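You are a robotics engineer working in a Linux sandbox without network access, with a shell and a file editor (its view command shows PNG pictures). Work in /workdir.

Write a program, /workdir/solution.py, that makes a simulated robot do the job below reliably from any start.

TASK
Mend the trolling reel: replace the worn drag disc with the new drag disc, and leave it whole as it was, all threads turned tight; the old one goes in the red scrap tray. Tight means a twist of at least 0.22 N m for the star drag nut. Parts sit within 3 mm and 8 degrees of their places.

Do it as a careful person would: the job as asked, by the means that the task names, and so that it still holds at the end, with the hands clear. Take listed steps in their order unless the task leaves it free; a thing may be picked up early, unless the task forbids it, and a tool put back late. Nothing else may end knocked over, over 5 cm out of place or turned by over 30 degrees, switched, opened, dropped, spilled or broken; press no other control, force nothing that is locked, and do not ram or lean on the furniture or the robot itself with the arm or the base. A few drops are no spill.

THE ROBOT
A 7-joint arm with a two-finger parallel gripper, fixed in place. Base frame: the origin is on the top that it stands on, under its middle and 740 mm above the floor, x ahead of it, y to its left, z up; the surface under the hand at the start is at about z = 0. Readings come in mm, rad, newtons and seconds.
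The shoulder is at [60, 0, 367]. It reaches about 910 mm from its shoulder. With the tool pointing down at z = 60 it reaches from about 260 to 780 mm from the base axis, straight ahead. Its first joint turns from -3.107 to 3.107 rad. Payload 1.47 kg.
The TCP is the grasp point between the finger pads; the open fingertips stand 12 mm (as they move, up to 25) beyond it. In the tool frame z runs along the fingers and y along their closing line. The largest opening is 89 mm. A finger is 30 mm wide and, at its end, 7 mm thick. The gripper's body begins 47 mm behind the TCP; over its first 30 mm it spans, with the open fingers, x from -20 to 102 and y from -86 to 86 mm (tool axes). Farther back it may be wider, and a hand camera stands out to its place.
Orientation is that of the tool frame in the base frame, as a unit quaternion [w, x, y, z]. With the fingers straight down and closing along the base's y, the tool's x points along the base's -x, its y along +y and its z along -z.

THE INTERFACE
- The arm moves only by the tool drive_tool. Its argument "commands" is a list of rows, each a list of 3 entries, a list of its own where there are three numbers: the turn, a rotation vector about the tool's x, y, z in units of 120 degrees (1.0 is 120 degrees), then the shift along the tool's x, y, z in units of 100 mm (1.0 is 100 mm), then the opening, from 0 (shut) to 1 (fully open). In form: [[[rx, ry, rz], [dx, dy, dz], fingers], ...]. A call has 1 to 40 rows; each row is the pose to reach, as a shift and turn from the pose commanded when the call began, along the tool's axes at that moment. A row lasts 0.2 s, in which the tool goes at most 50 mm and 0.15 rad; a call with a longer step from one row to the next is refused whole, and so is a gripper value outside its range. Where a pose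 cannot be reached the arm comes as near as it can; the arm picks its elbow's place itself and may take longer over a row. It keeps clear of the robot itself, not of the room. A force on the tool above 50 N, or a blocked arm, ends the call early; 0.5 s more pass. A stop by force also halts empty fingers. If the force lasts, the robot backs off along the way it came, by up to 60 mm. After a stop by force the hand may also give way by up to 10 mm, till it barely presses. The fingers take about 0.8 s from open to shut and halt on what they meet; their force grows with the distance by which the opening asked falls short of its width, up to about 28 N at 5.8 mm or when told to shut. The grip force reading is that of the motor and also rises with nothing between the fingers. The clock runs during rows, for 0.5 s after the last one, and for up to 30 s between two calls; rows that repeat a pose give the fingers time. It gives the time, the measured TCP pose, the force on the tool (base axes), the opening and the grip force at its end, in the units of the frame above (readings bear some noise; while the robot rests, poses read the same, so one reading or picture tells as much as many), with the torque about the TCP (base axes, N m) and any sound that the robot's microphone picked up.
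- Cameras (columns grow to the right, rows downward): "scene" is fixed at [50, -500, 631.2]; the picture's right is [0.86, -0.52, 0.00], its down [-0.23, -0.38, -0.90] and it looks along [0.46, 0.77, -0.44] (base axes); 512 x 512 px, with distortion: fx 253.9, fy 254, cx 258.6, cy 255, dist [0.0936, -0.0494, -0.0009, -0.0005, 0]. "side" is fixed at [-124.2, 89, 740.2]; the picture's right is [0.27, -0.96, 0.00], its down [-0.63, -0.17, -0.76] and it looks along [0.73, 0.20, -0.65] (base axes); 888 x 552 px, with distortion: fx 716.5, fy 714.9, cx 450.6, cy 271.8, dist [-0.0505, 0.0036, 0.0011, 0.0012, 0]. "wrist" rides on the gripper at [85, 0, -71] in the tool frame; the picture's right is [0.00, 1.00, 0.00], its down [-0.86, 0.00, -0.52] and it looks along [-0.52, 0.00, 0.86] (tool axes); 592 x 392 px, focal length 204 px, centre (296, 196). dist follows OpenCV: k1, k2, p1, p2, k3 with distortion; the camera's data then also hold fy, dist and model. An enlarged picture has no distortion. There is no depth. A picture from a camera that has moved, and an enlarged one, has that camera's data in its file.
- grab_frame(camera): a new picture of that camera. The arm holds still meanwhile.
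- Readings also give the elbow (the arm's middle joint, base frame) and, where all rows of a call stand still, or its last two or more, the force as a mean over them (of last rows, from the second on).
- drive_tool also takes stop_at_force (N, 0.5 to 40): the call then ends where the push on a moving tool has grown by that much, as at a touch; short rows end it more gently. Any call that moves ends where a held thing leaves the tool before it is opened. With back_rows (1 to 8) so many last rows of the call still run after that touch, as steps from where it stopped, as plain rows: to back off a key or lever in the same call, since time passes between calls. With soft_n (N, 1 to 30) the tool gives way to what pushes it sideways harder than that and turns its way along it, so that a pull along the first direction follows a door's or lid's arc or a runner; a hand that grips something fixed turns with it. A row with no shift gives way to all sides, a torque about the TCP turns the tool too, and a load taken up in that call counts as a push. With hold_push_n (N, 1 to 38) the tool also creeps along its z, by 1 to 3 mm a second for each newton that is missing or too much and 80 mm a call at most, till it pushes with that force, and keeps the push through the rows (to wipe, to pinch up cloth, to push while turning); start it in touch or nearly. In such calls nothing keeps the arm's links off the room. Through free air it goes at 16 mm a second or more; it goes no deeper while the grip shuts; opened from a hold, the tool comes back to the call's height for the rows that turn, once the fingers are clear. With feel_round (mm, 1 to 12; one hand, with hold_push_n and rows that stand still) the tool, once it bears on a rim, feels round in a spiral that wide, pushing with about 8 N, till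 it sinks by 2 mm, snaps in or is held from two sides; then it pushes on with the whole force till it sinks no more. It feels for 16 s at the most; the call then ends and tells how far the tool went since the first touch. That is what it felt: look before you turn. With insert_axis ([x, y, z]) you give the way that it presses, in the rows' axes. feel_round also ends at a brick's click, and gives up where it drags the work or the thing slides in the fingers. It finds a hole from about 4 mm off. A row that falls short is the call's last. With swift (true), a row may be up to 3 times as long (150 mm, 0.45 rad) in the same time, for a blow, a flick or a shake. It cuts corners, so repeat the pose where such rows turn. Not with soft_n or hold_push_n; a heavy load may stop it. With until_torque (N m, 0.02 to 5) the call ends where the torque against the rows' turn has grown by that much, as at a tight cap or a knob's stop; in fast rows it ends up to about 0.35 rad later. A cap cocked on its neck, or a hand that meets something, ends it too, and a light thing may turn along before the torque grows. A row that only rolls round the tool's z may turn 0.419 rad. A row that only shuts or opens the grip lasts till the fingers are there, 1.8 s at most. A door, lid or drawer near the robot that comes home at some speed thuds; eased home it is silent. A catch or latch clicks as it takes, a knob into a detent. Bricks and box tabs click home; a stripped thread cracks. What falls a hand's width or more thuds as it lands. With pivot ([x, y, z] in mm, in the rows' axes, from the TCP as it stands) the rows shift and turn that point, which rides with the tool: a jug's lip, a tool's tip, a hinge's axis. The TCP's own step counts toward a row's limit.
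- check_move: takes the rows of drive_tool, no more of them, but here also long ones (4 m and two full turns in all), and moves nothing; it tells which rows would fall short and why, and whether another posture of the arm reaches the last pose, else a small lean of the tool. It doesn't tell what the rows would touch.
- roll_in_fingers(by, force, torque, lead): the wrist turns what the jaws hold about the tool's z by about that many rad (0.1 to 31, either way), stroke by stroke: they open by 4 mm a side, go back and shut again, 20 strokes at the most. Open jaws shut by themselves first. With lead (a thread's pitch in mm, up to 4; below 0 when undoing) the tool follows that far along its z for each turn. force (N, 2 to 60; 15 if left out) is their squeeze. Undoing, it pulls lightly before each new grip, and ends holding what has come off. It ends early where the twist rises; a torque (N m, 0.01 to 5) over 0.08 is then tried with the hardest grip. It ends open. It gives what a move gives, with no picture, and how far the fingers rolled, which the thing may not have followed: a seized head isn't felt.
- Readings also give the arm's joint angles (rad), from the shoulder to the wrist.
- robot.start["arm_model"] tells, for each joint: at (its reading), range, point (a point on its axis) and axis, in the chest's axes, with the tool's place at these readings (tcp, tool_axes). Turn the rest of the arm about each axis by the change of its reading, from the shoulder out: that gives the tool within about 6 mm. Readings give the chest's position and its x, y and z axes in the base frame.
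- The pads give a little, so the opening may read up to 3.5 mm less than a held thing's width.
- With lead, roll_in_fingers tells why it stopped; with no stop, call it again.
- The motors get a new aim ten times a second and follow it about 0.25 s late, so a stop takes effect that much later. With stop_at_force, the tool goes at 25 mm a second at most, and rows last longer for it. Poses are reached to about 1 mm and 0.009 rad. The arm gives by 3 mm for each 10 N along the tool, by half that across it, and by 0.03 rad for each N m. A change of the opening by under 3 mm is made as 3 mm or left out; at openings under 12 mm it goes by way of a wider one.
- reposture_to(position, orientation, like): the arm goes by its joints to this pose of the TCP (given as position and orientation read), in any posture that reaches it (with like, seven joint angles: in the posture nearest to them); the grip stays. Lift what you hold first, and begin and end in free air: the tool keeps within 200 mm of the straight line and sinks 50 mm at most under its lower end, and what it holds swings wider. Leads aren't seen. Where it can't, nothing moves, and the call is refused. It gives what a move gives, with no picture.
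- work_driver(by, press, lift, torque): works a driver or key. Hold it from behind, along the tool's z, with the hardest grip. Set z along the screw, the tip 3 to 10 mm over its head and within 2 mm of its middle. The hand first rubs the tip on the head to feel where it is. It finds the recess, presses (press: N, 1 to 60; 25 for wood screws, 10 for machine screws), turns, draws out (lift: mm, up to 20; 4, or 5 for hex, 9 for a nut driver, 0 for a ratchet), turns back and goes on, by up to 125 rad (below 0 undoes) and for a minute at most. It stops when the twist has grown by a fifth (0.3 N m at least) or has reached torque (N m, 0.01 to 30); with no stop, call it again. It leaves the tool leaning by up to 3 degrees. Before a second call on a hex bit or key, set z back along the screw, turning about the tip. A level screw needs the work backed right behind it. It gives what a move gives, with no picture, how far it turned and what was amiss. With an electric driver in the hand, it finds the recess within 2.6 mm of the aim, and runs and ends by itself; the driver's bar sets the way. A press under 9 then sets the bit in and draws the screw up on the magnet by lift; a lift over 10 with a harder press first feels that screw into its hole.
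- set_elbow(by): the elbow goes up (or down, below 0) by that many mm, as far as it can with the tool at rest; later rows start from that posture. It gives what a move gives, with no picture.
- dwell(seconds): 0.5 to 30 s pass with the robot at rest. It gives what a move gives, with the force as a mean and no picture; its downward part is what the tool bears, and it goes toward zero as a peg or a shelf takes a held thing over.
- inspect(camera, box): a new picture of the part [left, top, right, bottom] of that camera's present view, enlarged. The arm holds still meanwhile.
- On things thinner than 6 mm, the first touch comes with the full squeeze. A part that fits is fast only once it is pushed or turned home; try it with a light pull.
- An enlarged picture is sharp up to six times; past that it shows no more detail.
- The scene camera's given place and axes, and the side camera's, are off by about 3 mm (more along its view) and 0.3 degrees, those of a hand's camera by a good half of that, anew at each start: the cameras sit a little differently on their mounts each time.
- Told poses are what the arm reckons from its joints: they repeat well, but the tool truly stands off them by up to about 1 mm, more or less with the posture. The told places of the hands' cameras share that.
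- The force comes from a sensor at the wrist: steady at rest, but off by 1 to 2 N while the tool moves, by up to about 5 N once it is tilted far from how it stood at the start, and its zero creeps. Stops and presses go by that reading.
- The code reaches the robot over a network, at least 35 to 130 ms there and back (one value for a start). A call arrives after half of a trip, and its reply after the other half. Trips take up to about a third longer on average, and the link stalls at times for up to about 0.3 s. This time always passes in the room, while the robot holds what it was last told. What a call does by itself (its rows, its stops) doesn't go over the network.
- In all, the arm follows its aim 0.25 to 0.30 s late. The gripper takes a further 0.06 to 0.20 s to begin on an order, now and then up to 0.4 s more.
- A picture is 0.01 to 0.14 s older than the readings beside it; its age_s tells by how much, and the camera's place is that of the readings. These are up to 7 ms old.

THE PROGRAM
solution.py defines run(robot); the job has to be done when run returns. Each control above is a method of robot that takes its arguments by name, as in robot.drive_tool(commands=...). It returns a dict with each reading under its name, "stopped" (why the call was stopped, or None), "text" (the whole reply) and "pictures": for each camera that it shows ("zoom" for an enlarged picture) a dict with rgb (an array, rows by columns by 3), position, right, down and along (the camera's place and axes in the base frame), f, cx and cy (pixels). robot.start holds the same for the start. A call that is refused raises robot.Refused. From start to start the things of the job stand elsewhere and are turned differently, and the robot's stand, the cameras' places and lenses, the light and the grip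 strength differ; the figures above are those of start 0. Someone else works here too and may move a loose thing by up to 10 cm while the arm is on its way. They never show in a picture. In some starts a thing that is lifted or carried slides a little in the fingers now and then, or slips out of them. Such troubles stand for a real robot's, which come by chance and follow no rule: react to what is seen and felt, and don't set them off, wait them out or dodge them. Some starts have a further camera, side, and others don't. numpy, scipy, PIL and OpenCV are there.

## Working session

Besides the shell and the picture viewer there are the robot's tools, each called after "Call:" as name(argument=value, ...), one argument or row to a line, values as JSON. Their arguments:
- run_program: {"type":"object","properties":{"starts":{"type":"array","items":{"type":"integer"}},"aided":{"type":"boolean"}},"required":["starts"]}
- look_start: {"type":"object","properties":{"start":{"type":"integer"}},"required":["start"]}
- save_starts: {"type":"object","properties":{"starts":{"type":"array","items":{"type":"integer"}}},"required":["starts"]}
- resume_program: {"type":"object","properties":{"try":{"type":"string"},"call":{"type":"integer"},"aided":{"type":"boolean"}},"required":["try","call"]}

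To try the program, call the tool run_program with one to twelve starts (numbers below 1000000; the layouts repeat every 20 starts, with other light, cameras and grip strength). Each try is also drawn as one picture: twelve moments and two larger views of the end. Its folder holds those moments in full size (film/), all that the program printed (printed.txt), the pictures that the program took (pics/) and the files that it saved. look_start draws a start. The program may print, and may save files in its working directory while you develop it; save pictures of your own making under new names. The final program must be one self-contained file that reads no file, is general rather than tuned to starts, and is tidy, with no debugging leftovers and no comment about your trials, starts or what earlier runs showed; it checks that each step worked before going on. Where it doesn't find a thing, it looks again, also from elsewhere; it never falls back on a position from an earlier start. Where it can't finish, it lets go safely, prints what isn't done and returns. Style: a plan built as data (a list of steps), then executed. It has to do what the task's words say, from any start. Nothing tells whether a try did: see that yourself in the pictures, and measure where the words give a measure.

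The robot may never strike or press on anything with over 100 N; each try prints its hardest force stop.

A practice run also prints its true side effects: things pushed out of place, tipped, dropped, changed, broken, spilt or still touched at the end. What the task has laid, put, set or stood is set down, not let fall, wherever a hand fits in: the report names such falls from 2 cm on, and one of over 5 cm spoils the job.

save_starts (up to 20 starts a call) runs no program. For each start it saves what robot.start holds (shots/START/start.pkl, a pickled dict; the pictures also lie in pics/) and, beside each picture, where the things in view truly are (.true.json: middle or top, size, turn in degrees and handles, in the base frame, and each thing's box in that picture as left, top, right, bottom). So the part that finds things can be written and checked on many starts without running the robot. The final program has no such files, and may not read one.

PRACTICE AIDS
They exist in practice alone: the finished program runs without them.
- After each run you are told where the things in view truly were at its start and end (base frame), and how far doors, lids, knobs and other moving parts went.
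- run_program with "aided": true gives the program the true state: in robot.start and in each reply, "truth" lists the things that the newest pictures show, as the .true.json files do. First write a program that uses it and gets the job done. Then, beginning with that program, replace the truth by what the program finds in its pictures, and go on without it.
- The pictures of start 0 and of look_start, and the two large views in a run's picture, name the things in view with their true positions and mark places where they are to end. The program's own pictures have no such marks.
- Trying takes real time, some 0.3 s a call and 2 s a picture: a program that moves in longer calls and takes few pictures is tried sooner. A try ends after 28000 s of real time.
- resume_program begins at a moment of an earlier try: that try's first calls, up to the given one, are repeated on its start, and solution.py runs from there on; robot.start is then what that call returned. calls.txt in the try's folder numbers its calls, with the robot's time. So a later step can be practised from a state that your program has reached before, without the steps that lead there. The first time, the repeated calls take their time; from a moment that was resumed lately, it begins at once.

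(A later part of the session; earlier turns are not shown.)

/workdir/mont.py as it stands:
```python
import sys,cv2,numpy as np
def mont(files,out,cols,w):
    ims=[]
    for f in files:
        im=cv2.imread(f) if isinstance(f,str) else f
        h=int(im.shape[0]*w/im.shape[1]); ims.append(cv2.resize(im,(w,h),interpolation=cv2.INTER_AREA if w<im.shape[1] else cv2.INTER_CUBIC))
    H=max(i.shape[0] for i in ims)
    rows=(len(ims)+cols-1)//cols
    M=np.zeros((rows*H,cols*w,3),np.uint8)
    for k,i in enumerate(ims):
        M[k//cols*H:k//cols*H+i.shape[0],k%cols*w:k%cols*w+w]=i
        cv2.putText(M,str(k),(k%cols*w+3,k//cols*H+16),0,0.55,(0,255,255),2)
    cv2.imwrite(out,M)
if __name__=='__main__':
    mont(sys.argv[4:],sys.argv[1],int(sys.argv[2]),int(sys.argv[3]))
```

```bash
cd /workdir && cat src/30_view.py
```

```text
# ---------------------------------------------------------------- pictures


class View:
    """One picture with its camera: relates places in the base frame to pixels."""

    def __init__(self, picture, hand=False, shift=0.0):
        self.rgb = np.asarray(picture["rgb"], np.float32)
        self.origin = np.asarray(picture["position"], float) + shift
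        self.axes = np.array([picture["right"], picture["down"], picture["along"]], float)
        self.focal = np.array([picture["f"], picture.get("fy", picture["f"])], float)
        self.centre = np.array([picture["cx"], picture["cy"]], float) - 0.5
        self.dist = list(picture.get("dist", [0.0] * 5))
        self.last_row = self.rgb.shape[0] - 1
        if hand:
            self.last_row = min(self.last_row, self.centre[1] + FINGERS_BELOW * self.focal[1])

    def pixels(self, points):
        local = (np.asarray(points, float) - self.origin) @ self.axes.T
        depth = np.maximum(local[..., 2], 1e-3)
        x, y = local[..., 0] / depth, local[..., 1] / depth
        k1, k2, p1, p2, k3 = self.dist
        r2 = np.minimum(x * x + y * y, 3.2)
        gain = 1 + r2 * (k1 + r2 * (k2 + r2 * k3))
        bent = np.stack([x * gain + 2 * p1 * x * y + p2 * (r2 + 2 * x * x),
                         y * gain + p1 * (r2 + 2 * y * y) + 2 * p2 * x * y], -1)
        return np.where((r2 < 3.2)[..., None], bent * self.focal + self.centre, -10.0)

    def shows(self, pixels):
        u, v = pixels[..., 0], pixels[..., 1]
        return (u >= 0) & (u <= self.rgb.shape[1] - 1) & (v >= 0) & (v <= self.last_row)

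    def colours(self, points):
        """The colours at a 2-d array of points, and which of them are in view."""
        pixels = self.pixels(points).astype(np.float32)
        rgb = cv2.remap(self.rgb, pixels, None, cv2.INTER_LINEAR, borderMode=cv2.BORDER_REPLICATE)
        return rgb, self.shows(pixels)

    def carried(self, point, z):
        """Where the line of sight through a point meets the level z."""
        ray = np.asarray(point, float) - self.origin
        return self.origin + ray * (z - self.origin[2]) / ray[2]


def grid(centre, reach, cell, z=0.0):
    """A level square of points; the first index runs along x, the second along y."""
    steps = np.arange(-round(reach / cell), round(reach / cell) + 1) * cell
    x, y = np.meshgrid(centre[0] + steps, centre[1] + steps, indexing="ij")
    return np.stack([x, y, np.full_like(x, z)], -1)


def circles(centre, z, radii, count=72):
    """Points on level circles: one row a direction, one column a radius."""
    ways = unit(np.arange(count) * 2 * np.pi / count).T
    xy = np.asarray(centre)[:2] + ways[:, None] * np.atleast_1d(radii)[None, :, None]
    return np.concatenate([xy, np.full(xy.shape[:2] + (1,), z)], -1)


def redness(rgb):
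    return (rgb[..., 0] - rgb[..., 1]) / (rgb[..., 0] + rgb[..., 1] + 20)


def peaks(score, floor, apart, most):
    """Indices of the highest local maxima."""
    found = np.argwhere((score == ndimage.maximum_filter(score, apart)) & (score > floor))
    return [tuple(i) for i in found[np.argsort(-score[tuple(found.T)])[:most]]]


def likeness(view, xy, model):
    """How well a stack of coloured cylinders standing at xy explains the picture, up to 1."""
    outlines = [view.pixels(np.concatenate([circles(xy, z, radius, 24)[:, 0] for z in (foot, top)]))
                for radius, foot, top, _ in model]
    every = np.concatenate(outlines)
    if view.shows(every).mean() < 0.7 or every.min() == -10.0:
        return 0.0
    low = np.maximum(np.floor(every.min(0)).astype(int) - 1, 0)
    high = np.minimum(np.ceil(every.max(0)).astype(int) + 2, [view.rgb.shape[1], int(view.last_row)])
    seen = view.rgb[low[1]:high[1], low[0]:high[0]]
    label = np.zeros(seen.shape[:2], np.uint8)
    for index, outline in enumerate(outlines, 1):
        cv2.fillConvexPoly(label, cv2.convexHull(((outline - low) * 16).astype(np.int32)), index, shift=4)
    inside = label[label > 0]
    weight = np.bincount(inside)[inside, None] ** -0.5

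    def features(rgb):
        light = rgb.mean(1, keepdims=True)
        values = np.hstack([0.4 * light, rgb - light])
        values = (values - (values * weight).sum(0) / weight.sum()) * np.sqrt(weight)
        return values / (np.linalg.norm(values) + 1e-6)

    drawn = np.array([colour for *_, colour in model], float)[inside - 1]
    return float((features(drawn) * features(seen[label > 0])).sum())


def climb(score, start, steps):
    """Walk uphill on a function of a place, in ever smaller steps; gives (score, place)."""
    best = (score(start), np.asarray(start, float))
    for step in steps:
        for _ in range(8):
            near = max(((score(xy), xy) for xy in circles(best[1], 0, step, 4)[:, 0, :2]), key=lambda s: s[0])
            if near[0] <= best[0]:
                break
            best = near
    return best


def spot_reel(view):
    """(likeness, place) of the dark clump within reach that looks most like the reel."""
    points = grid(SHOULDER, MAX_REACH + 100, 15.0, 30.0)
    rgb, shown = view.colours(points)
    light = np.log(rgb.mean(-1) + 10)
    dark = ndimage.gaussian_filter(light, 6) - ndimage.gaussian_filter(light, 2) > 0.1
    in_reach = (distance(points, SHOULDER) < MAX_REACH) & (distance(points, (0, 0)) > 240)

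    def score(xy):
        return likeness(view, xy, REEL_MODEL)

    places = sorted(points[dark & shown & in_reach][:, :2], key=score)
    return max((climb(score, xy, (8, 3)) for xy in places[-6:]), key=lambda spot: spot[0], default=(0.0, None))


def spot_tray(view, reel):
    """The red tray's middle and the direction of its long side, or None."""
    points = grid(reel, 600, 2.5, TRAY_RIM)
    rgb, shown = view.colours(points)
    red = ndimage.gaussian_filter(redness(rgb), 0.7) * shown
    best, found = np.inf, None
    for level in (0.34, 0.28, 0.22):
        labels, count = ndimage.label(ndimage.binary_opening(ndimage.binary_fill_holes(red > level), iterations=2))
        for label in np.flatnonzero(np.bincount(labels.ravel())[1:] * 2.5 ** 2 > 6000) + 1:
            patch = points[labels == label][:, :2].astype(np.float32)
            middle, sides, turn = cv2.minAreaRect(patch)
            misfit = np.abs(np.sort(sides) - TRAY_SIZE).max()
            filled = len(patch) * 2.5 ** 2 / np.prod(sides)
            if misfit < min(best, 45) and filled > 0.8 and distance(middle, reel) > 90:
                best, found = misfit, (np.array(middle), np.radians(turn + 90 * (sides[0] < sides[1])))
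    return found


def outline(view, xy, radius, foot, top):
    """How sharply the picture changes across the outline of an upright cylinder at xy."""
    points = circles(xy, top, [radius - 1.0, radius + 1.0])
    near = (points[:, 1, :2] - points[:, 0, :2]) @ (view.origin[:2] - xy) > 2.0 * radius
    points[near, :, 2] = foot
    rgb, shown = view.colours(points)
    return np.mean(np.sqrt(np.linalg.norm(rgb[:, 0] - rgb[:, 1], axis=-1)) * shown.all(1))


def centre_on(view, guess, reach, radius, foot, top):
    """The exact place of an upright cylinder that stands within reach of the guess."""
    def score(xy):
        return outline(view, xy, radius, foot, top)

    return climb(score, max(grid(guess, reach, 1.5)[..., :2].reshape(-1, 2), key=score), (0.8, 0.3, 0.1))[1]


def spokes(view, xy, top):
    """The star nut's six dark spokes as a complex number whose angle is six times theirs."""
    light = view.colours(circles(xy, top - 2, [16, 18, 20]))[0].max(-1).mean(1)
    return -(light * np.exp(6j * np.linspace(0, 2 * np.pi, len(light), endpoint=False))).mean() / (light.std() + 1)


def knobs(view, xy, top):
    """The spool's two white knobs as a complex number whose angle is twice theirs."""
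    blue = view.colours(circles(xy, top, [36, 38, 40], 180))[0][..., 2].mean(1)
    white = np.maximum(blue - (np.median(blue) + blue.max()) / 2, 0)
    return (white * np.exp(2j * np.linspace(0, 2 * np.pi, len(white), endpoint=False))).sum() / (white.sum() + 1e-6)


def spot_stand(view, around, reach):
    """(likeness, place) of the new disc on its stand."""
    points = grid(around, reach, 4.0, 10.0)
    rgb, shown = view.colours(points)
    light = np.log(rgb.mean(-1) + 10)
    radii = distance(grid((0, 0), 48, 4.0), (0, 0))
    ring, rest = abs(radii - 30) < 4, (abs(radii - 14) < 6) | (abs(radii - 44) < 4)
    ringed = ndimage.correlate(light, rest / rest.sum() - ring / ring.sum()) * shown
    return max((climb(lambda xy: likeness(view, xy, STAND_MODEL), points[index][:2], (4, 1.5))
                for index in peaks(ringed, 0.05, 5, 25)), key=lambda spot: spot[0], default=(0.0, None))


def bare_table(view, points, cell):
    """Which of these points show smooth wood of the table's colour."""
    rgb, shown = view.colours(points)
    logs = ndimage.gaussian_filter(np.log(rgb + 10), (0.7, 0.7, 0))
    smooth = shown & (np.hypot(*np.gradient(logs, cell, axis=(0, 1))).max(-1) < 0.021)
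    tint = np.stack([logs[..., 0] - logs[..., 1], logs[..., 1] - logs[..., 2], logs.mean(-1)], -1)
    wooden = smooth & (tint[..., 1] > 0.15)
    if not wooden.any():
        return wooden
    tint -= np.median(tint[wooden], axis=0)
    return smooth & (abs(tint[..., 0]) < 0.06) & (tint[..., 1] > -0.22) & (tint[..., 2] > -0.7)


class Bench:
    """A map of the table around the reel: how far each place is from things in the way."""

    CELL, REACH = 4.0, 520.0

    def __init__(self, views, reel):
        points = grid(reel, self.REACH, self.CELL)
        self.corner = points[0, 0, :2]
        bare = np.any([bare_table(view, points, self.CELL) for view in views], axis=0)
        labels = ndimage.label(ndimage.binary_opening(bare, iterations=2))[0]
        bare = labels == np.argmax(np.bincount(labels[distance(points, reel) < 250], minlength=2)[1:]) + 1
        bare |= ~ndimage.binary_opening(~bare, iterations=2)
        self.low = self.spread(~bare)
        core = self.spread(bare | (distance(points, reel) < 125)) > 75
        self.tall = np.maximum(self.spread(core) - 75, 0)
        self.things = {}

    def spread(self, mask):
        return ndimage.distance_transform_edt(~mask) * self.CELL

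    def room(self, points, but=None):
        """How far, seen from above, points are from the nearest thing that reaches up to them."""
        points = np.atleast_2d(points)
        index = ((points[:, :2] - self.corner) / self.CELL).T
        low, tall = (ndimage.map_coordinates(field, index, order=1) for field in (self.low, self.tall))
        gaps = [np.where(points[:, 2] < 32, low, tall)]
        gaps += [np.where(points[:, 2] < top + 8, distance(points, xy) - radius, np.inf)
                 for name, (xy, radius, top) in self.things.items() if name != but]
        return np.min(gaps, axis=0)
```

```bash
cd /workdir && cat src/40_job.py src/50_plan.py
```

```text
# ---------------------------------------------------------------- the job


class Trouble(Exception):
    """A step did not come off as it should; it may be tried again."""


@dataclass
class Place:
    xy: np.ndarray
    foot: float                # height of the part's underside
    turn: float = 0.0          # direction of its spokes or knobs
    on_spindle: bool = False
    fast: bool = False         # screwed or pushed on


def hand_points(opening):
    """The corners of the hand that come nearest to things, in the tool frame."""
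    side = [(x, y, z) for x in (-15, 15) for y, z in ((opening / 2 + 7, 23), (opening / 2 + 30, -15), (86, -47))]
    side += [(60, 25, -47), (102, 25, -47), (130, 25, -71)]
    return np.array([(x, sign * y, z) for x, y, z in side for sign in (-1, 1)], float)


class Job:
    def __init__(self, robot):
        self.robot, self.arm = robot, Arm(robot)
        self.camera_shift = np.zeros(3)  # the hand camera's true place less its told one, in the tool frame
        self.spindle = self.knob_line = self.bench = self.tray = None
        self.places = {}
        self.held, self.held_turn = None, 0.0
        self.nut_turns = 0.0             # how far the nut is undone

    # ---- moving

    @property
    def cruise(self):
        """The TCP's height at which the hand and its load pass over the reel."""
        return CLEAR_HEIGHT + max(20.0, self.held.hold[2] + self.held.height / 2 if self.held else 0.0)

    @property
    def held_middle(self):
        return self.arm.position + self.arm.axes @ self.held.hold

    def go(self, position, heading, lean=0.0):
        """Up, across and down to a pose."""
        arm, height = self.arm, max(self.cruise, position[2])
        stops = [(at(arm.aim, height), None, None)] if arm.aim[2] < height - 3 else []
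        stops += [(at(position, height), heading, lean)] + [(position, heading, lean)] * bool(position[2] < height)
        arrived = arm.travel(*stops)
        self.check_load()
        if not arrived:
            raise Trouble("the arm did not get where it was sent")

    def check_load(self):
        """Raise if the held part has left the fingers."""
        part, arm = self.held, self.arm
        if part and arm.reading["stopped"] and arm.width > part.width - 6:
            arm.grip(0)
        if part and arm.width < part.width - 6:
            middle = self.held_middle
            self.held = None
            if not self.places[part].fast:
                self.places[part] = Place(middle[:2], 0.0, self.places[part].turn)
                if distance(middle, self.spindle) < 4 and middle[2] - part.height / 2 < SPINDLE_TOP:
                    self.places[part] = self.seat(part)
            raise Trouble(f"the {part.name} slipped out of the fingers")

    def pose_for(self, part, xy, foot, heading):
        """Where the TCP is when the part, held, stands so."""
        return at(xy, foot + part.height / 2) - attitude(heading, part.lean) @ part.hold

    def heading_for(self, part, xy, foot, headings=None):
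        """The heading that leaves the hand most room at this place, within the arm's reach."""
        ahead = bearing(xy)

        def cost(heading):
            axes, tcp = attitude(heading, part.lean), self.pose_for(part, xy, foot, heading)
            room = self.bench.room(tcp + hand_points(part.width + JAW_PLAY) @ axes.T, but=part.name)
            wrist = distance(tcp - 250 * axes[:, 2], SHOULDER)
            return (np.sum(np.maximum(25 - room, 0) ** 2) + 0.05 * np.sum(np.maximum(90 - room, 0) ** 2) * bool(part.lean)
                    + 60 * (heading - ahead) ** 2 + (max(wrist - 620, 0) + max(300 - wrist, 0)) ** 2)

        if headings is None:
            headings = ahead + np.radians(np.arange(-120, 121, 15))
        options = sorted((h for h in ahead + wrap(np.asarray(headings) - ahead) if abs(h - ahead) < 2.2), key=cost)
        for heading in options:
            if not part.lean or self.arm.can_reach(self.pose_for(part, xy, foot, heading), heading, part.lean):
                return heading
        raise Trouble(f"the {part.name} is out of reach")

    def heading_at_reel(self, part, preferred):
        """Discs are taken from the open side; the rest with the jaws clear of the spool's knobs."""
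        if part.lean:
            return self.heading_for(part, self.spindle, part.seat - part.height / 2)
        ahead = bearing(self.spindle)
        heading = preferred + wrap(self.knob_line - preferred, np.pi)
        return heading if abs(wrap(heading - ahead)) < 2.2 else heading + np.pi

    # ---- looking

    def hand_view(self):
        picture = self.robot.grab_frame(camera="wrist")["pictures"]["wrist"]
        return View(picture, hand=True, shift=self.arm.axes @ self.camera_shift)

    def fixed_views(self):
        names = [name for name in self.robot.start["pictures"] if name != "wrist"]
        return [View(self.robot.grab_frame(camera=name)["pictures"][name]) for name in names]

    def look(self, xy, height, turn=0.0, beyond=20.0):
        """A picture from nearly straight above xy."""
        heading = bearing(xy) + turn
        self.go(at(xy - (CAMERA_OUT - beyond) * unit(heading), height), heading)
        return self.hand_view()

    def find_reel(self):
        arm = self.arm
        views = [View(picture, hand=name == "wrist") for name, picture in self.robot.start["pictures"].items()]
        for ahead in (None, 0.7, 1.4, 0.0, -0.7, -1.4):
            if ahead is not None:
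                self.go(at(SHOULDER + 420 * unit(ahead), SURVEY_HEIGHT), ahead)
                views = [self.hand_view()] + self.fixed_views()
            score, xy = max((spot_reel(view) for view in views), key=lambda spot: spot[0])
            if score > 0.5:
                self.spindle = xy
                break
        else:
            raise Trouble("the reel is not to be seen")
        roll = np.clip(arm.heading - bearing(arm.position), -2.0, 2.0)
        arm.set_jaws(MAX_OPENING)
        self.go(at(xy, SURVEY_HEIGHT), bearing(xy) + roll)
        self.go(at(xy, SURVEY_HEIGHT), bearing(xy))
        arm.tuck_elbow()

    def map_bench(self):
        """Map the free table, and note where the tray and the new disc are."""
        views = []
        for turn in (0.0, THIRD, -THIRD):
            self.go(at(self.spindle, SURVEY_HEIGHT), bearing(self.spindle) + turn)
            views.append(self.hand_view())
        views += self.fixed_views()
        self.bench = Bench(views, self.spindle)
        score, stand = max((spot_stand(view, self.spindle, 400) for view in views), key=lambda spot: spot[0])
        trays = [tray for tray in (spot_tray(view, self.spindle) for view in views) if tray]
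        if score < 0.55 or not trays:
            raise Trouble("the new disc or the tray is not to be seen")
        self.note(NEW_DISC, Place(stand, STAND_TOP))
        self.tray = trays[0]

    def measure_reel(self):
        """Views of the cap from three sides give the spindle's place and the hand camera's error."""
        self.camera_shift = np.zeros(3)
        views, axes = [], []
        for turn in (-THIRD, 0.0, THIRD):
            views.append(self.look(self.spindle, 250.0, turn))
            axes.append(self.arm.axes)
        seen = np.concatenate([centre_on(view, self.spindle, 20, CAP.rim[0], *CAP.seat - 8 + np.array(CAP.rim[1:]))
                               for view in views])
        terms = np.vstack([np.hstack([np.eye(2), -tool[:2, :2]]) for tool in axes])
        fit = np.linalg.lstsq(terms, seen, rcond=None)[0]
        if np.abs(terms @ fit - seen).max() > 1.0:
            raise Trouble("the views of the cap do not agree")
        self.spindle, self.camera_shift = fit[:2], at(fit[2:], 0)
        for view, tool in zip(views, axes):
            view.origin += tool @ self.camera_shift
        line = np.angle(sum(knobs(view, self.spindle, SPOOL.seat + SPOOL.height / 2) for view in views)) / 2
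        self.knob_line = bearing(self.spindle) + wrap(line - bearing(self.spindle), np.pi)
        self.places.update({part: self.seat(part) for part in (CAP, NUT, SLEEVE, RING, SPOOL, WORN_DISC)})
        self.places[CAP].fast = self.places[NUT].fast = True
        self.places[NUT].turn = np.angle(sum(spokes(view, self.spindle, NUT.seat + 7) for view in views)) / 6
        self.bench.things["reel"] = (self.spindle, 50.0, SPINDLE_TOP)

    def seat(self, part):
        return Place(self.spindle, part.seat - part.height / 2, self.knob_line, on_spindle=True)

    def note(self, part, place):
        self.places[part] = place
        self.bench.things.pop(part.name, None)
        if not place.on_spindle:
            self.bench.things[part.name] = (place.xy, part.radius, place.foot + part.height)

    def find(self, part):
        """Look at where a part was left and note where it is now."""
        place = self.places[part]
        view = self.look(place.xy, self.cruise, beyond=max(20.0, part.radius - 15))
        radius, foot, top = part.rim
        xy = centre_on(view, place.xy, 14, radius, place.foot + foot, place.foot + top)
        turn = place.turn
        if part is NUT:
            turn = np.angle(spokes(view, xy, place.foot + part.height)) / 6
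        if part is SPOOL:
            turn += wrap(np.angle(knobs(view, xy, place.foot + part.height)) / 2 - turn, np.pi)
        self.note(part, Place(xy, place.foot, turn))

    def find_tray(self):
        for height, turn in ((210.0, 0.0), (330.0, 0.0), (330.0, 1.5), (330.0, -1.5)):
            tray = spot_tray(self.look(self.tray[0], height, turn, beyond=60.0), self.spindle)
            if tray:
                self.tray = tray
                return
        raise Trouble("the tray is not to be seen")

    # ---- taking

    def grasp(self, part):
        arm = self.arm
        if self.held is part:
            return
        if not self.places[part].on_spindle:
            arm.set_jaws(MAX_OPENING)
            self.find(part)
        place = self.places[part]
        if place.on_spindle and part is not NUT:
            heading = self.heading_at_reel(part, self.knob_line)
        else:
            ways = place.turn + np.arange(part.sides) * 2 * np.pi / part.sides if part.sides else None
            heading = self.heading_for(part, place.xy, place.foot, ways)
        pose = self.pose_for(part, place.xy, place.foot, heading)
        arm.set_jaws(part.width + JAW_PLAY)
        self.go(at(pose, self.cruise if place.on_spindle else pose[2] + 28), heading, part.lean)
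        if not arm.slide(pose, 5, gently=5):
            if arm.position[2] > pose[2] + 3:
                raise Trouble(f"the fingers met something above the {part.name}")
            arm.rise(1.0, 10)
        arm.grip(0)
        if abs(arm.width - part.width) > 4:
            raise Trouble(f"the fingers shut on {arm.width:.0f} mm, not on the {part.name}")
        self.held, self.held_turn = part, place.turn - heading

    def comes_away(self, part, pull):
        """Pull on the held part; if it stays, go back."""
        start = self.arm.aim
        free = self.arm.rise(6, pull, gently=6)
        self.check_load()
        if not free:
            self.arm.follow([(start, self.arm.aim_axes)] * 2)
        return free

    def pull_off(self, part):
        if self.places[part].fast:
            self.arm.rise(22, 40, gently=22)
            self.check_load()
            if self.held_middle[2] < part.seat + 15:
                raise Trouble(f"the {part.name} does not come off")
            self.places[part].fast = False

    def regrip_nut(self, way):
        """Open, roll back for a half-turn stroke this way (1 undoes), and shut on the spokes again."""
        arm = self.arm
        start = bearing(self.spindle) - way * np.pi / 2
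        back = start + wrap(arm.heading - start, np.pi / 3) - arm.heading
        if abs(back) > 0.1:
            arm.grip(NUT.width + JAW_PLAY)
            arm.roll(back)
            arm.grip(0)
        if abs(arm.width - NUT.width) > 4:
            raise Trouble("the fingers lost the nut's spokes")

    def turn_nut(self, by, **options):
        """Turn the held nut along its thread; tells whether it went all the way."""
        arm, before = self.arm, self.arm.heading
        done = arm.roll(by, PITCH * by / (2 * np.pi), **options)
        self.nut_turns += (arm.heading - before) / (2 * np.pi)
        self.places[NUT].turn = arm.heading
        self.places[NUT].foot = NUT.seat - NUT.height / 2 + PITCH * np.clip(self.nut_turns, 0, THREAD_TURNS)
        return done

    def unscrew(self, part):
        while self.places[part].fast:
            self.regrip_nut(1)
            if not self.turn_nut(np.pi) or self.nut_turns > 2 * THREAD_TURNS:
                raise Trouble("the nut does not come undone")
            if self.nut_turns > THREAD_TURNS - 0.7 and self.comes_away(part, 4):
                self.places[part].fast = False

    def lift(self, part):
        """Draw the part straight up, off the spindle or its peg."""
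        arm = self.arm
        rise = self.cruise - arm.aim[2] if self.places[part].on_spindle else 15.0
        clear = rise < 1 or arm.rise(rise, 10)
        self.check_load()
        if not clear:
            raise Trouble(f"the {part.name} sticks")
        self.bench.things.pop(part.name, None)

    # ---- putting

    def let_go(self, place, play=JAW_PLAY):
        part, self.held = self.held, None
        self.arm.grip(part.width + play)
        self.note(part, place)
        self.arm.travel((at(self.arm.aim, self.cruise), None, None))

    def parking_place(self, part):
        """The nearest bit of bare table with room for the part and for the hand."""
        points = grid(self.spindle, 300, 8.0).reshape(-1, 3)
        lacks = [max(60, part.radius + 45) - self.bench.room(points, but=part.name),
                 125 - self.bench.room(points + (0, 0, 200)),
                 165 + part.radius - distance(points, self.spindle), distance(points, self.spindle) - 300,
                 330 - distance(points, (0, 0)), distance(points, SHOULDER) - 660]
        cost = distance(points, self.spindle) + 20 * np.maximum(lacks, 0).sum(0)
        return points[np.argmin(cost), :2]

    def park(self, part):
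        xy = self.parking_place(part)
        heading = self.heading_for(part, xy, 0.0)
        self.go(self.pose_for(part, xy, 28.0, heading), heading, part.lean)
        touched = not self.arm.slide(self.pose_for(part, xy, -7.0, heading), 3, gently=14)
        self.check_load()
        if not touched or self.held_middle[2] - part.height / 2 > 8:
            self.bench.things[f"unknown {len(self.bench.things)}"] = (xy, 20.0, 25.0)
            raise Trouble("the table is not clear there")
        self.let_go(Place(xy, 0.0, heading + self.held_turn))

    def scrap(self, part):
        """Lower the disc into the tray with the hand upright, and look that it lies there."""
        arm = self.arm
        self.find_tray()
        xy, length = self.tray
        heading = bearing(xy) + wrap(length + np.pi / 2 - bearing(xy), np.pi)
        pose = at(xy, TRAY_FLOOR) - attitude(heading) @ part.hold
        self.go(pose + (0, 0, 45), heading)
        touched = not arm.slide(pose, 3, gently=22)
        self.check_load()
        if not touched or arm.position[2] > pose[2] + 22:
            raise Trouble("the tray's floor was not felt")
        self.let_go(Place(xy, TRAY_FLOOR), play=10)

    def thread_on(self, part):
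        """Lower the part down the spindle, feeling for the hole wherever it catches."""
        arm = self.arm
        heading = self.heading_at_reel(part, self.knob_line - self.held_turn)
        rest = part.seat + {NUT: PITCH * THREAD_TURNS, CAP: 4.0}.get(part, 0.0)
        self.go(self.pose_for(part, self.spindle, CLEAR_HEIGHT - 5, heading), heading, part.lean)
        for _ in range(4):
            touched = not arm.rise(rest - 6 - self.held_middle[2], 4, gently=10)
            self.check_load()
            if touched and self.held_middle[2] < rest + 5:
                self.note(part, Place(self.spindle, rest - part.height / 2, arm.heading + self.held_turn, True))
                return
            if not touched:
                break
            arm.press(6, feel_round=4)
            self.check_load()
            arm.rise(2, 10)
        raise Trouble(f"the {part.name} does not go down the spindle")

    def leave(self, part):
        self.let_go(self.places[part])

    def screw_on(self, part):
        """Start the nut on its thread and run it down till it seats."""
        arm, place = self.arm, self.places[part]
        if not place.fast:
            self.nut_turns = THREAD_TURNS
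            for _ in range(4):
                self.regrip_nut(-1)
                arm.follow([(arm.aim - (0, 0, 1.0), arm.aim_axes)])
                self.turn_nut(-np.pi, until_torque=0.15)
                arm.follow([(arm.aim + (0, 0, 1.0), arm.aim_axes)])
                if not self.comes_away(part, 4):
                    place.fast = True
                    break
                arm.rise(-10, 3, gently=10)
                self.nut_turns = THREAD_TURNS
            else:
                raise Trouble("the nut does not take its thread")
        while self.nut_turns > -3:
            self.regrip_nut(-1)
            if not self.turn_nut(-np.pi, until_torque=0.15):
                break
        if abs(self.nut_turns) > 1.5:
            raise Trouble(f"the nut stopped {self.nut_turns:.1f} turns from its seat")

    def tighten(self, part):
        for _ in range(3):
            self.arm.grip(NUT.width + JAW_PLAY)
            slack = self.arm.twist
            self.arm.grip(0)
            self.regrip_nut(-1)
            if not self.turn_nut(-0.8, step=0.03, until_torque=TIGHT) and abs(self.arm.twist - slack) > 0.75 * TIGHT:
                return
        raise Trouble("the nut does not come tight")

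    def push_home(self, part):
        self.arm.press(38, feel_round=3)
        self.check_load()
        if self.held_middle[2] > part.seat + 2:
            raise Trouble(f"the {part.name} is not home")
        self.arm.follow([(self.arm.aim + (0, 0, 11.0), self.arm.aim_axes)] * 0)

    def withdraw(self):
        self.arm.set_jaws(MAX_OPENING)
        self.go(at(self.spindle, 300.0), bearing(self.spindle))

    def recover(self):
        """After trouble: hold on to a loose part, let go of anything else, and rise clear."""
        arm = self.arm
        if self.held and self.places[self.held].fast:
            self.held = None
        if not self.held:
            arm.grip(min(arm.width + JAW_PLAY, MAX_OPENING))
        if arm.aim[2] < self.cruise:
            arm.rise(self.cruise - arm.aim[2], 15)


# ---------------------------------------------------------------- the plan

TRIES = 4
STRIP = (Job.grasp, Job.lift, Job.park)
FIT = (Job.grasp, Job.lift, Job.thread_on, Job.leave)

# (what is to be done, the part that it concerns, the actions that do it)
PLAN = [
    ("find the reel", None, (Job.find_reel,)),
    ("find the tray, the new disc and free table", None, (Job.map_bench,)),
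    ("measure the reel", None, (Job.measure_reel,)),
    ("take off the cap", CAP, (Job.grasp, Job.pull_off, Job.lift, Job.park)),
    ("take off the nut", NUT, (Job.grasp, Job.unscrew, Job.lift, Job.park)),
    ("take off the sleeve", SLEEVE, STRIP),
    ("take off the pressure ring", RING, STRIP),
    ("take off the spool", SPOOL, STRIP),
    ("put the worn disc in the tray", WORN_DISC, (Job.grasp, Job.lift, Job.scrap)),
    ("fit the new disc", NEW_DISC, FIT),
    ("fit the spool", SPOOL, FIT),
    ("fit the pressure ring", RING, FIT),
    ("fit the sleeve", SLEEVE, FIT),
    ("screw the nut tight", NUT, (Job.grasp, Job.lift, Job.thread_on, Job.screw_on, Job.tighten, Job.leave)),
    ("push on the cap", CAP, (Job.grasp, Job.lift, Job.thread_on, Job.push_home, Job.leave)),
    ("move the hand clear", None, (Job.withdraw,)),
]


def carry_out(job, title, part, actions):
    """Do one step, trying again after trouble; tells whether it is done."""
    for _ in range(TRIES):
        try:
            for action in actions:
                action(job, part) if part else action(job)
            return True
        except (Trouble, job.robot.Refused) as trouble:
            print(f"{title}: {trouble}")
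            job.recover()
    return False


def run(robot):
    job = Job(robot)
    for index, step in enumerate(PLAN):
        if not carry_out(job, *step):
            print("Not done:", "; ".join(title for title, *_ in PLAN[index:]))
            return
    print("The reel is mended.")
```

```bash
cd /workdir && cat dev.py common.py lg.sh build.sh; ls runs | tail -20
```

```text
# ======== development hooks
_log = open("log.txt", "w")
_STD = ('clock', 'position', 'orientation', 'wrist_force', 'ft_torque', 'width', 'grip_force', 'joint angles', 'elbow', 'chest', 'joints allow', 'mean force')
def _w(*a):
    print(*a, file=_log, flush=True)
class _Spy:
    def __init__(s, robot):
        s._r = robot; s.start = robot.start; s.Refused = robot.Refused; s.n = 0; s.pics = 0
    def __getattr__(s, name):
        f = getattr(s._r, name)
        def call(**k):
            try:
                o = f(**k)
            except s.Refused as e:
                _w("   REFUSED", name, e); raise
            s.n += 1
            opts = {a: (round(b, 2) if isinstance(b, float) else b) for a, b in k.items() if a not in ("commands", "insert_axis", "position", "orientation", "like")}
            line = "%4d %s%s %s" % (s.n, name[:5], len(k["commands"]) if "commands" in k else "", " ".join("%s=%s" % (a[:7], b) for a, b in opts.items()))
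            if "position" in o:
                line += " t%.0f p%s F%s Tz%.2f w%.1f j3,7 %.1f %.1f" % (o["clock"], o["position"], o["wrist_force"], o["ft_torque"][2], o["width"], o["joint angles"][2], o["joint angles"][6])
            if name in ("grab_frame", "inspect"):
                line += " | " + "; ".join("%s %s y%.0f t%.0f" % (t["name"].split()[-1] if "disc" not in t["name"] else t["name"][:4], [int(x) for x in t["centre"]], t["yaw"], t["tilt"]) for t in o.get("truth", []) if "centre" in t and t["name"] != "leaflet")
                if "truth" in o:
                    import json
                    json.dump(o["truth"], open("truth_%03d.json" % s.n, "w"))
            else:
                extra = [l[:230] for l in o["text"].split("\n") if not l.startswith(_STD)]
                if extra: line += " | " + " / ".join(extra)
            _w(line.replace(", ", ","))
            return o
        return call
def _traced(name):
    f = getattr(Job, name)
    def g(self, *a, **k):
        r = f(self, *a, **k)
        if name == "find": _w("   FOUND", a[0].name, self.places[a[0]].xy.round(1), "foot", self.places[a[0]].foot, "turn %.0f" % np.degrees(self.places[a[0]].turn))
        if name == "find_tray": _w("   TRAY", self.tray[0].round(1), "%.0f" % np.degrees(self.tray[1]))
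        if name in ("heading_for",): _w("   HEADING %.0f (bearing %.0f)" % (np.degrees(r), np.degrees(bearing(a[1]))))
        return r
    setattr(Job, name, g)
for _n in ("find", "find_tray", "heading_for"): _traced(_n)
_carry = carry_out
def carry_out(job, title, part, actions):
    _w("==", title)
    ok = _carry(job, title, part, actions)
    if title.startswith("measure"): _w("   spindle", job.spindle.round(2), "shift", job.camera_shift.round(2), "knobs %.1f" % np.degrees(job.knob_line))
    if part is NUT: _w("   nut_turns %.2f" % job.nut_turns)
    if part is not None and "truth" in job.robot.start: job.robot.grab_frame(camera="wrist")
    return ok
_recover = Job.recover
def _rec(self):
    import sys
    _w("!! TROUBLE", sys.exc_info()[1])
    self.robot.grab_frame(camera="wrist"); self.robot.grab_frame(camera="scene")
    _recover(self)
Job.recover = _rec
_run = run
def run(robot):
    _run(_Spy(robot))
import glob,os,pickle,json,time
exec(''.join(open(f).read() for f in sorted(glob.glob('/workdir/src/[0-9]*.py'))))
from mont import mont
np.set_printoptions(suppress=True,precision=2)
def load(s):
    st=pickle.load(open(f'/workdir/shots/{s}/start.pkl','rb')); th={}
    for f in glob.glob(f'/workdir/shots/{s}/pics/*.true.json'):
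        for t in json.load(open(f))['things']: th[t['name']]=t
    return st,th
def pic(f):
    d=json.load(open(f[:-4]+'.json')); d['rgb']=cv2.imread(f)[...,::-1].copy(); return d
def survey(s):
    d=pickle.load(open(glob.glob(f'/workdir/runs/01[89]_start{s}/**/survey.pkl',recursive=True)[0],'rb')); th={}
    for o in [d['start']]+d['shots']:
        for t in o.get('truth',[]): th[t['name']]=t
    return d,th
def toolR(p):
    x=-0.857*np.array(p['down'])-0.515*np.array(p['along']); y=np.array(p['right']); return np.stack([x,y,np.cross(x,y)],1)
#!/bin/bash
# lg.sh run from to [width]
awk -v a="$2" -v b="$3" 'index($0,"== " a)==1{p=1} b!=""&&index($0,"== " b)==1{p=0} p' /workdir/runs/$1*/log.txt | sed -e 's/stop_at=/sf=/; s/ j3,7 / j/' -e "s/the commanded pose now lies on the row's line.*/[line]/" -e 's/the commanded pose is now the measured one/[meas]/' | cut -c1-${4:-200}
#!/bin/bash
cd /workdir; cat src/[0-9]*.py "$@" > solution.py
018_start26
018_start27
018_start28
018_start29
019_start30
019_start31
019_start32
019_start33
019_start34
019_start35
019_start36
019_start37
019_start38
019_start39
020_start0
020_start10
020_start19
020_start3
020_start5
020_start6
```

```bash
cd /workdir && ./lg.sh 020_start5 "screw the nut" "" 220 | tail -n +1 | awk 'NR<=90'
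```

```text
== screw the nut tight
 199 drive11  t404 p[170.7,264.2,164.9] F[0.0,-0.2,-0.3] Tz0.00 w88.8 j-0.5 0.2
 200 grab_ camera=wrist | new  [380,285,37] y33 t0; spool [380,285,63] y1 t0; ring [380,285,82] y0 t0; sleeve [380,285,93] y0 t0; nut [196,326,7] y158 t0; cap [333,117,8] y23 t0; stand [558,307,12] y-8 t0; tray [561,131,
   FOUND star drag nut [186.7 328. ] foot 0.0 turn 8
   HEADING 128 (bearing 69)
 201 drive14  t407 p[187.2,328.5,53.4] F[0.0,-0.1,-0.4] Tz0.00 w55.6 j-0.4 -1.5
 202 drive9 sf=5 t409 p[186.6,328.6,25.4] F[-0.1,-0.2,-0.4] Tz-0.01 w55.6 j-0.2 -1.6
 203 drive1  t411 p[186.6,328.6,25.5] F[0.1,-0.1,-0.2] Tz-0.01 w44.0 j-0.2 -1.6
 204 drive3 sf=10 t412 p[186.6,328.3,40.9] F[0.0,0.1,-0.3] Tz0.00 w44.0 j-0.3 -1.6
 205 drive26  t418 p[380.4,284.3,164.9] F[-0.2,-0.3,-0.6] Tz-0.01 w44.0 j-0.9 0.5
 206 drive13 sf=4 t420 p[380.5,284.5,152.8] F[-0.3,-0.3,0.5] Tz0.00 w44.0 j-0.9 0.4 | stopped in row 5: the force on the tool changed by as much as was asked; [line]
 207 drive1  t420 p[379.7,284.9,152.7] F[0.1,-0.1,-0.1] Tz0.00 w44.0 j-0.9 0.4
 208 drive3 hold_pu=6 feel_ro=4 t427 p[375.5,287.1,147.7] F[-0.2,-0.1,0.7] Tz0.00 w44.0 j-0.9 0.4 | the tool went since the first touch: [-4.5,2.0,-5.1] / stopped in row 3: it sank and bears again,or is held from two sid
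 209 drive1  t428 p[375.6,287.4,147.7] F[0.0,0.0,0.2] Tz0.00 w44.0 j-0.9 0.4
 210 drive1 sf=10 t428 p[375.1,287.5,149.6] F[0.2,-0.2,-0.8] Tz0.00 w44.0 j-0.9 0.4
 211 drive10 sf=4 t430 p[375.5,287.7,147.1] F[-0.2,0.0,-0.2] Tz-0.01 w44.0 j-0.9 0.4 | stopped in row 3: the force on the tool changed by as much as was asked; [line]
 212 drive1  t430 p[375.5,287.7,147.1] F[-0.2,0.0,-0.6] Tz-0.01 w44.0 j-0.9 0.4
 213 drive3 hold_pu=6 feel_ro=4 t448 p[369.1,286.3,120.0] F[0.3,0.1,-0.3] Tz-0.01 w44.0 j-0.8 0.4 | the tool went since the first touch: [-6.4,-1.5,-27.5] / stopped in row 3: it sank and bears again,or is held from two s
 214 drive1  t449 p[369.0,286.4,120.0] F[0.0,0.0,0.3] Tz-0.01 w44.0 j-0.8 0.4
 215 drive1 sf=10 t450 p[368.9,286.5,121.9] F[-0.2,0.0,-0.6] Tz0.00 w44.0 j-0.8 0.4
 216 drive4 sf=4 t451 p[369.5,286.2,126.4] F[-0.2,-0.2,-0.5] Tz0.00 w44.0 j-0.8 0.4
!! TROUBLE the star drag nut does not go down the spindle
 217 grab_ camera=wrist | new  [380,285,37] y33 t0; spool [380,285,63] y1 t0; ring [380,285,82] y0 t0; sleeve [380,285,93] y0 t0; nut [361,286,108] y30 t2; cap [333,117,8] y23 t0; stand [558,307,12] y-8 t0; tray [561,131
 218 grab_ camera=scene | new  [380,285,37] y33 t0; spool [380,285,63] y1 t0; ring [380,285,82] y0 t0; sleeve [380,285,93] y0 t0; nut [361,286,108] y30 t2; cap [333,117,8] y23 t0; worn [562,130,7] y-61 t0; stand [558,307
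 219 drive9 sf=15 t454 p[369.9,286.2,170.3] F[-0.3,-0.4,-0.8] Tz0.00 w44.0 j-0.9 0.6
 220 drive3 sf=10 t455 p[369.8,286.5,185.3] F[-0.4,-0.1,-0.7] Tz0.00 w44.0 j-1.0 0.6
 221 drive4  t456 p[380.1,284.4,164.6] F[0.1,0.1,-0.5] Tz-0.02 w44.0 j-0.9 0.5
 222 drive13 sf=4 t458 p[380.5,285.0,152.4] F[-0.3,-0.2,0.1] Tz-0.01 w44.0 j-0.9 0.5 | stopped in row 5: the force on the tool changed by as much as was asked; [line]
 223 drive1  t459 p[380.7,285.0,152.4] F[-0.2,-0.2,-0.3] Tz-0.01 w44.0 j-0.9 0.5
 224 drive3 hold_pu=6 feel_ro=4 t474 p[387.8,284.8,132.9] F[0.2,-0.2,0.0] Tz0.00 w44.0 j-0.8 0.4 | the tool went since the first touch: [6.8,-0.5,-19.6] / stopped in row 3: it sank and bears again,or is held from two sid
 225 drive1  t474 p[387.8,284.8,132.9] F[0.3,-0.1,-0.3] Tz0.01 w44.0 j-0.8 0.4
 226 drive1 sf=10 t475 p[388.0,284.7,135.0] F[0.0,-0.5,-0.3] Tz0.00 w44.0 j-0.8 0.4
 227 drive6 sf=4 t477 p[388.3,285.1,132.9] F[-0.3,-0.1,0.1] Tz0.00 w44.0 j-0.8 0.4 | stopped in row 4: the force on the tool changed by as much as was asked; [line]
 228 drive1  t477 p[388.3,285.1,132.9] F[-0.1,-0.2,-0.3] Tz0.00 w44.0 j-0.8 0.4
 229 drive1  t478 p[388.2,285.1,132.8] F[-0.2,0.0,-0.3] Tz0.00 w55.6 j-0.8 0.4
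 230 drive7  t480 p[387.7,284.5,132.6] F[-1.5,-0.8,-0.3] Tz0.00 w56.0 j-0.4 -1.5
 231 drive1  t482 p[382.4,282.2,131.6] F[-12.2,-5.6,4.5] Tz0.04 w43.2 j-0.4 -1.5
 232 drive1  t483 p[382.4,282.2,131.6] F[-12.8,-6.3,6.8] Tz0.04 w43.2 j-0.4 -1.5
 233 drive9 until_t=0.15 t485 p[379.6,285.9,130.9] F[-19.5,-3.0,8.0] Tz0.01 w42.4 j-0.9 1.3
 234 drive1  t486 p[379.6,285.9,130.9] F[-16.0,-0.8,3.9] Tz-0.03 w42.4 j-0.9 1.3
 235 drive4 sf=4 t487 p[379.6,285.9,130.9] F[-1.3,-0.9,-0.4] Tz-0.02 w42.4 j-0.9 1.3 | stopped in row 3: the force on the tool changed by as much as was asked; [line]
 236 drive1  t488 p[379.5,285.9,130.9] F[-1.0,-0.7,-0.1] Tz-0.01 w42.4 j-0.9 1.3
 237 drive2  t490 p[379.5,285.9,130.9] F[1.3,0.7,-0.6] Tz0.00 w42.4 j-0.9 1.3
 238 drive1  t492 p[379.6,286.0,132.8] F[-0.1,0.1,-0.4] Tz0.01 w56.0 j-0.9 1.3
 239 drive9  t494 p[379.3,285.8,132.0] F[-0.1,-0.2,-0.8] Tz0.00 w56.0 j-0.4 -1.5
 240 drive1  t496 p[379.4,285.8,132.2] F[-0.2,-0.3,-0.5] Tz0.00 w42.4 j-0.4 -1.5
 241 drive9 until_t=0.15 t499 p[380.5,283.7,131.6] F[0.8,-2.9,-0.6] Tz0.02 w42.4 j-0.9 1.3
 242 drive1  t500 p[379.7,286.0,131.6] F[0.2,0.1,-0.7] Tz-0.01 w56.0 j-0.9 1.3
 243 drive9  t502 p[379.4,285.8,131.6] F[-0.5,-0.3,-0.5] Tz0.00 w56.0 j-0.4 -1.5
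 244 drive1  t504 p[379.5,286.0,131.7] F[-0.2,-0.1,-0.6] Tz-0.01 w42.0 j-0.4 -1.5
 245 drive9 until_t=0.15 t506 p[380.5,283.8,131.0] F[0.2,-4.6,0.4] Tz0.04 w42.0 j-0.9 1.4
 246 drive1  t508 p[380.6,283.8,131.1] F[-0.1,0.0,-0.4] Tz0.01 w55.6 j-0.9 1.4
 247 drive9  t510 p[380.1,286.1,131.4] F[-0.3,-0.3,-0.2] Tz0.00 w55.6 j-0.4 -1.5
 248 drive1  t512 p[379.7,285.8,131.5] F[-0.2,-0.8,-0.2] Tz-0.01 w42.0 j-0.4 -1.5
 249 drive9 until_t=0.15 t514 p[380.7,283.7,130.7] F[0.9,-4.5,0.1] Tz0.02 w42.0 j-0.9 1.3
 250 drive1  t516 p[380.6,283.7,130.7] F[0.1,0.0,-0.4] Tz-0.01 w55.6 j-0.9 1.3
 251 drive9  t518 p[379.5,285.6,130.7] F[-0.1,-0.1,-0.3] Tz0.00 w55.6 j-0.3 -1.5
 252 drive1  t520 p[379.7,285.7,130.9] F[-0.3,-0.3,-0.3] Tz0.00 w42.4 j-0.3 -1.5
 253 drive9 until_t=0.15 t522 p[380.6,283.9,130.3] F[0.5,-5.7,0.2] Tz0.03 w42.4 j-0.9 1.3
 254 drive1  t524 p[380.6,283.9,130.3] F[-0.2,0.0,-0.4] Tz0.01 w56.0 j-0.9 1.3
 255 drive9  t526 p[379.0,286.0,129.4] F[-0.4,-0.2,-0.4] Tz0.01 w56.0 j-0.3 -1.5
 256 drive1  t528 p[379.2,286.2,129.7] F[-0.4,-0.2,-0.1] Tz0.00 w42.4 j-0.3 -1.5
 257 drive9 until_t=0.15 t531 p[381.0,283.2,129.0] F[0.2,-4.9,0.6] Tz0.03 w42.4 j-0.9 1.3
 258 drive1  t532 p[381.0,283.2,129.0] F[-0.1,0.0,-0.6] Tz0.00 w56.0 j-0.9 1.3
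 259 drive9  t535 p[379.9,286.1,129.3] F[-0.2,-0.1,-0.8] Tz0.01 w56.0 j-0.4 -1.5
 260 drive1  t536 p[379.7,285.9,129.3] F[-0.4,-0.3,-0.3] Tz-0.01 w42.4 j-0.4 -1.5
 261 drive9 until_t=0.15 t539 p[380.6,283.7,128.4] F[1.1,-4.9,-0.5] Tz0.04 w42.4 j-0.9 1.4
 262 drive1  t540 p[380.6,283.8,128.5] F[-0.4,-0.2,-0.6] Tz0.00 w56.0 j-0.9 1.4
 263 drive9  t543 p[379.9,285.9,129.0] F[-0.2,-0.2,-0.8] Tz0.02 w56.0 j-0.3 -1.5
 264 drive1  t545 p[379.7,285.8,129.1] F[-0.3,-0.5,-0.4] Tz0.00 w42.4 j-0.3 -1.5
 265 drive9 until_t=0.15 t547 p[380.7,283.8,128.4] F[1.2,-5.2,-0.3] Tz0.01 w42.4 j-0.9 1.3
 266 drive1  t548 p[380.6,283.9,128.4] F[-0.1,0.0,-0.5] Tz0.00 w56.0 j-0.9 1.3
 267 drive9  t551 p[379.3,286.7,128.2] F[-0.1,0.0,-0.5] Tz0.01 w56.0 j-0.3 -1.5
 268 drive1  t553 p[379.6,285.8,128.4] F[-0.7,-0.6,-0.1] Tz0.01 w42.4 j-0.3 -1.5
 269 drive9 until_t=0.15 t555 p[380.7,283.4,127.6] F[0.9,-4.7,0.0] Tz0.01 w42.4 j-0.9 1.4
 270 drive1  t557 p[380.6,283.4,127.6] F[-0.3,0.3,-0.8] Tz0.00 w56.0 j-0.9 1.4
 271 drive9  t559 p[380.3,286.2,127.8] F[-0.1,0.0,-0.5] Tz0.00 w56.0 j-0.3 -1.5
 272 drive1  t561 p[379.3,286.4,127.6] F[-0.4,0.2,-0.4] Tz-0.02 w42.8 j-0.3 -1.5
 273 drive9 until_t=0.15 t563 p[380.9,283.0,127.0] F[0.1,-5.0,0.9] Tz0.04 w42.8 j-0.8 1.4
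 274 drive1  t565 p[380.9,283.0,127.0] F[0.0,0.2,-0.4] Tz0.01 w56.0 j-0.8 1.4
 275 drive9  t567 p[379.2,286.5,126.5] F[-0.4,-0.4,-0.3] Tz0.00 w56.0 j-0.3 -1.5
 276 drive1  t569 p[379.4,286.2,126.6] F[-0.1,-0.2,-0.4] Tz-0.02 w42.8 j-0.3 -1.5
 277 drive9 until_t=0.15 t572 p[380.6,283.6,125.8] F[1.2,-4.8,0.5] Tz0.01 w42.8 j-0.8 1.4
 278 drive1  t573 p[380.6,283.5,125.8] F[-0.3,0.1,-0.5] Tz0.01 w56.0 j-0.8 1.4
 279 drive9  t576 p[379.3,286.1,126.2] F[0.1,0.2,-0.7] Tz0.01 w56.0 j-0.3 -1.5
 280 drive1  t577 p[379.3,286.1,126.2] F[0.4,0.2,-0.4] Tz-0.03 w42.8 j-0.3 -1.5
 281 drive9 until_t=0.15 t580 p[381.0,283.4,125.8] F[2.2,0.4,-0.8] Tz-0.21 w42.4 j-0.8 1.3 | stopped in row 9: the torque grew by the amount asked; [meas]
 282 drive1  t581 p[380.9,283.4,125.7] F[-0.1,-0.1,-0.8] Tz-0.01 w56.0 j-0.8 1.3
 283 drive1  t583 p[381.0,283.4,125.8] F[-0.1,-0.4,-0.7] Tz0.04 w42.8 j-0.8 1.3
 284 drive1  t584 p[380.9,283.4,125.8] F[0.0,-0.2,-0.6] Tz-0.02 w56.0 j-0.8 1.3
```

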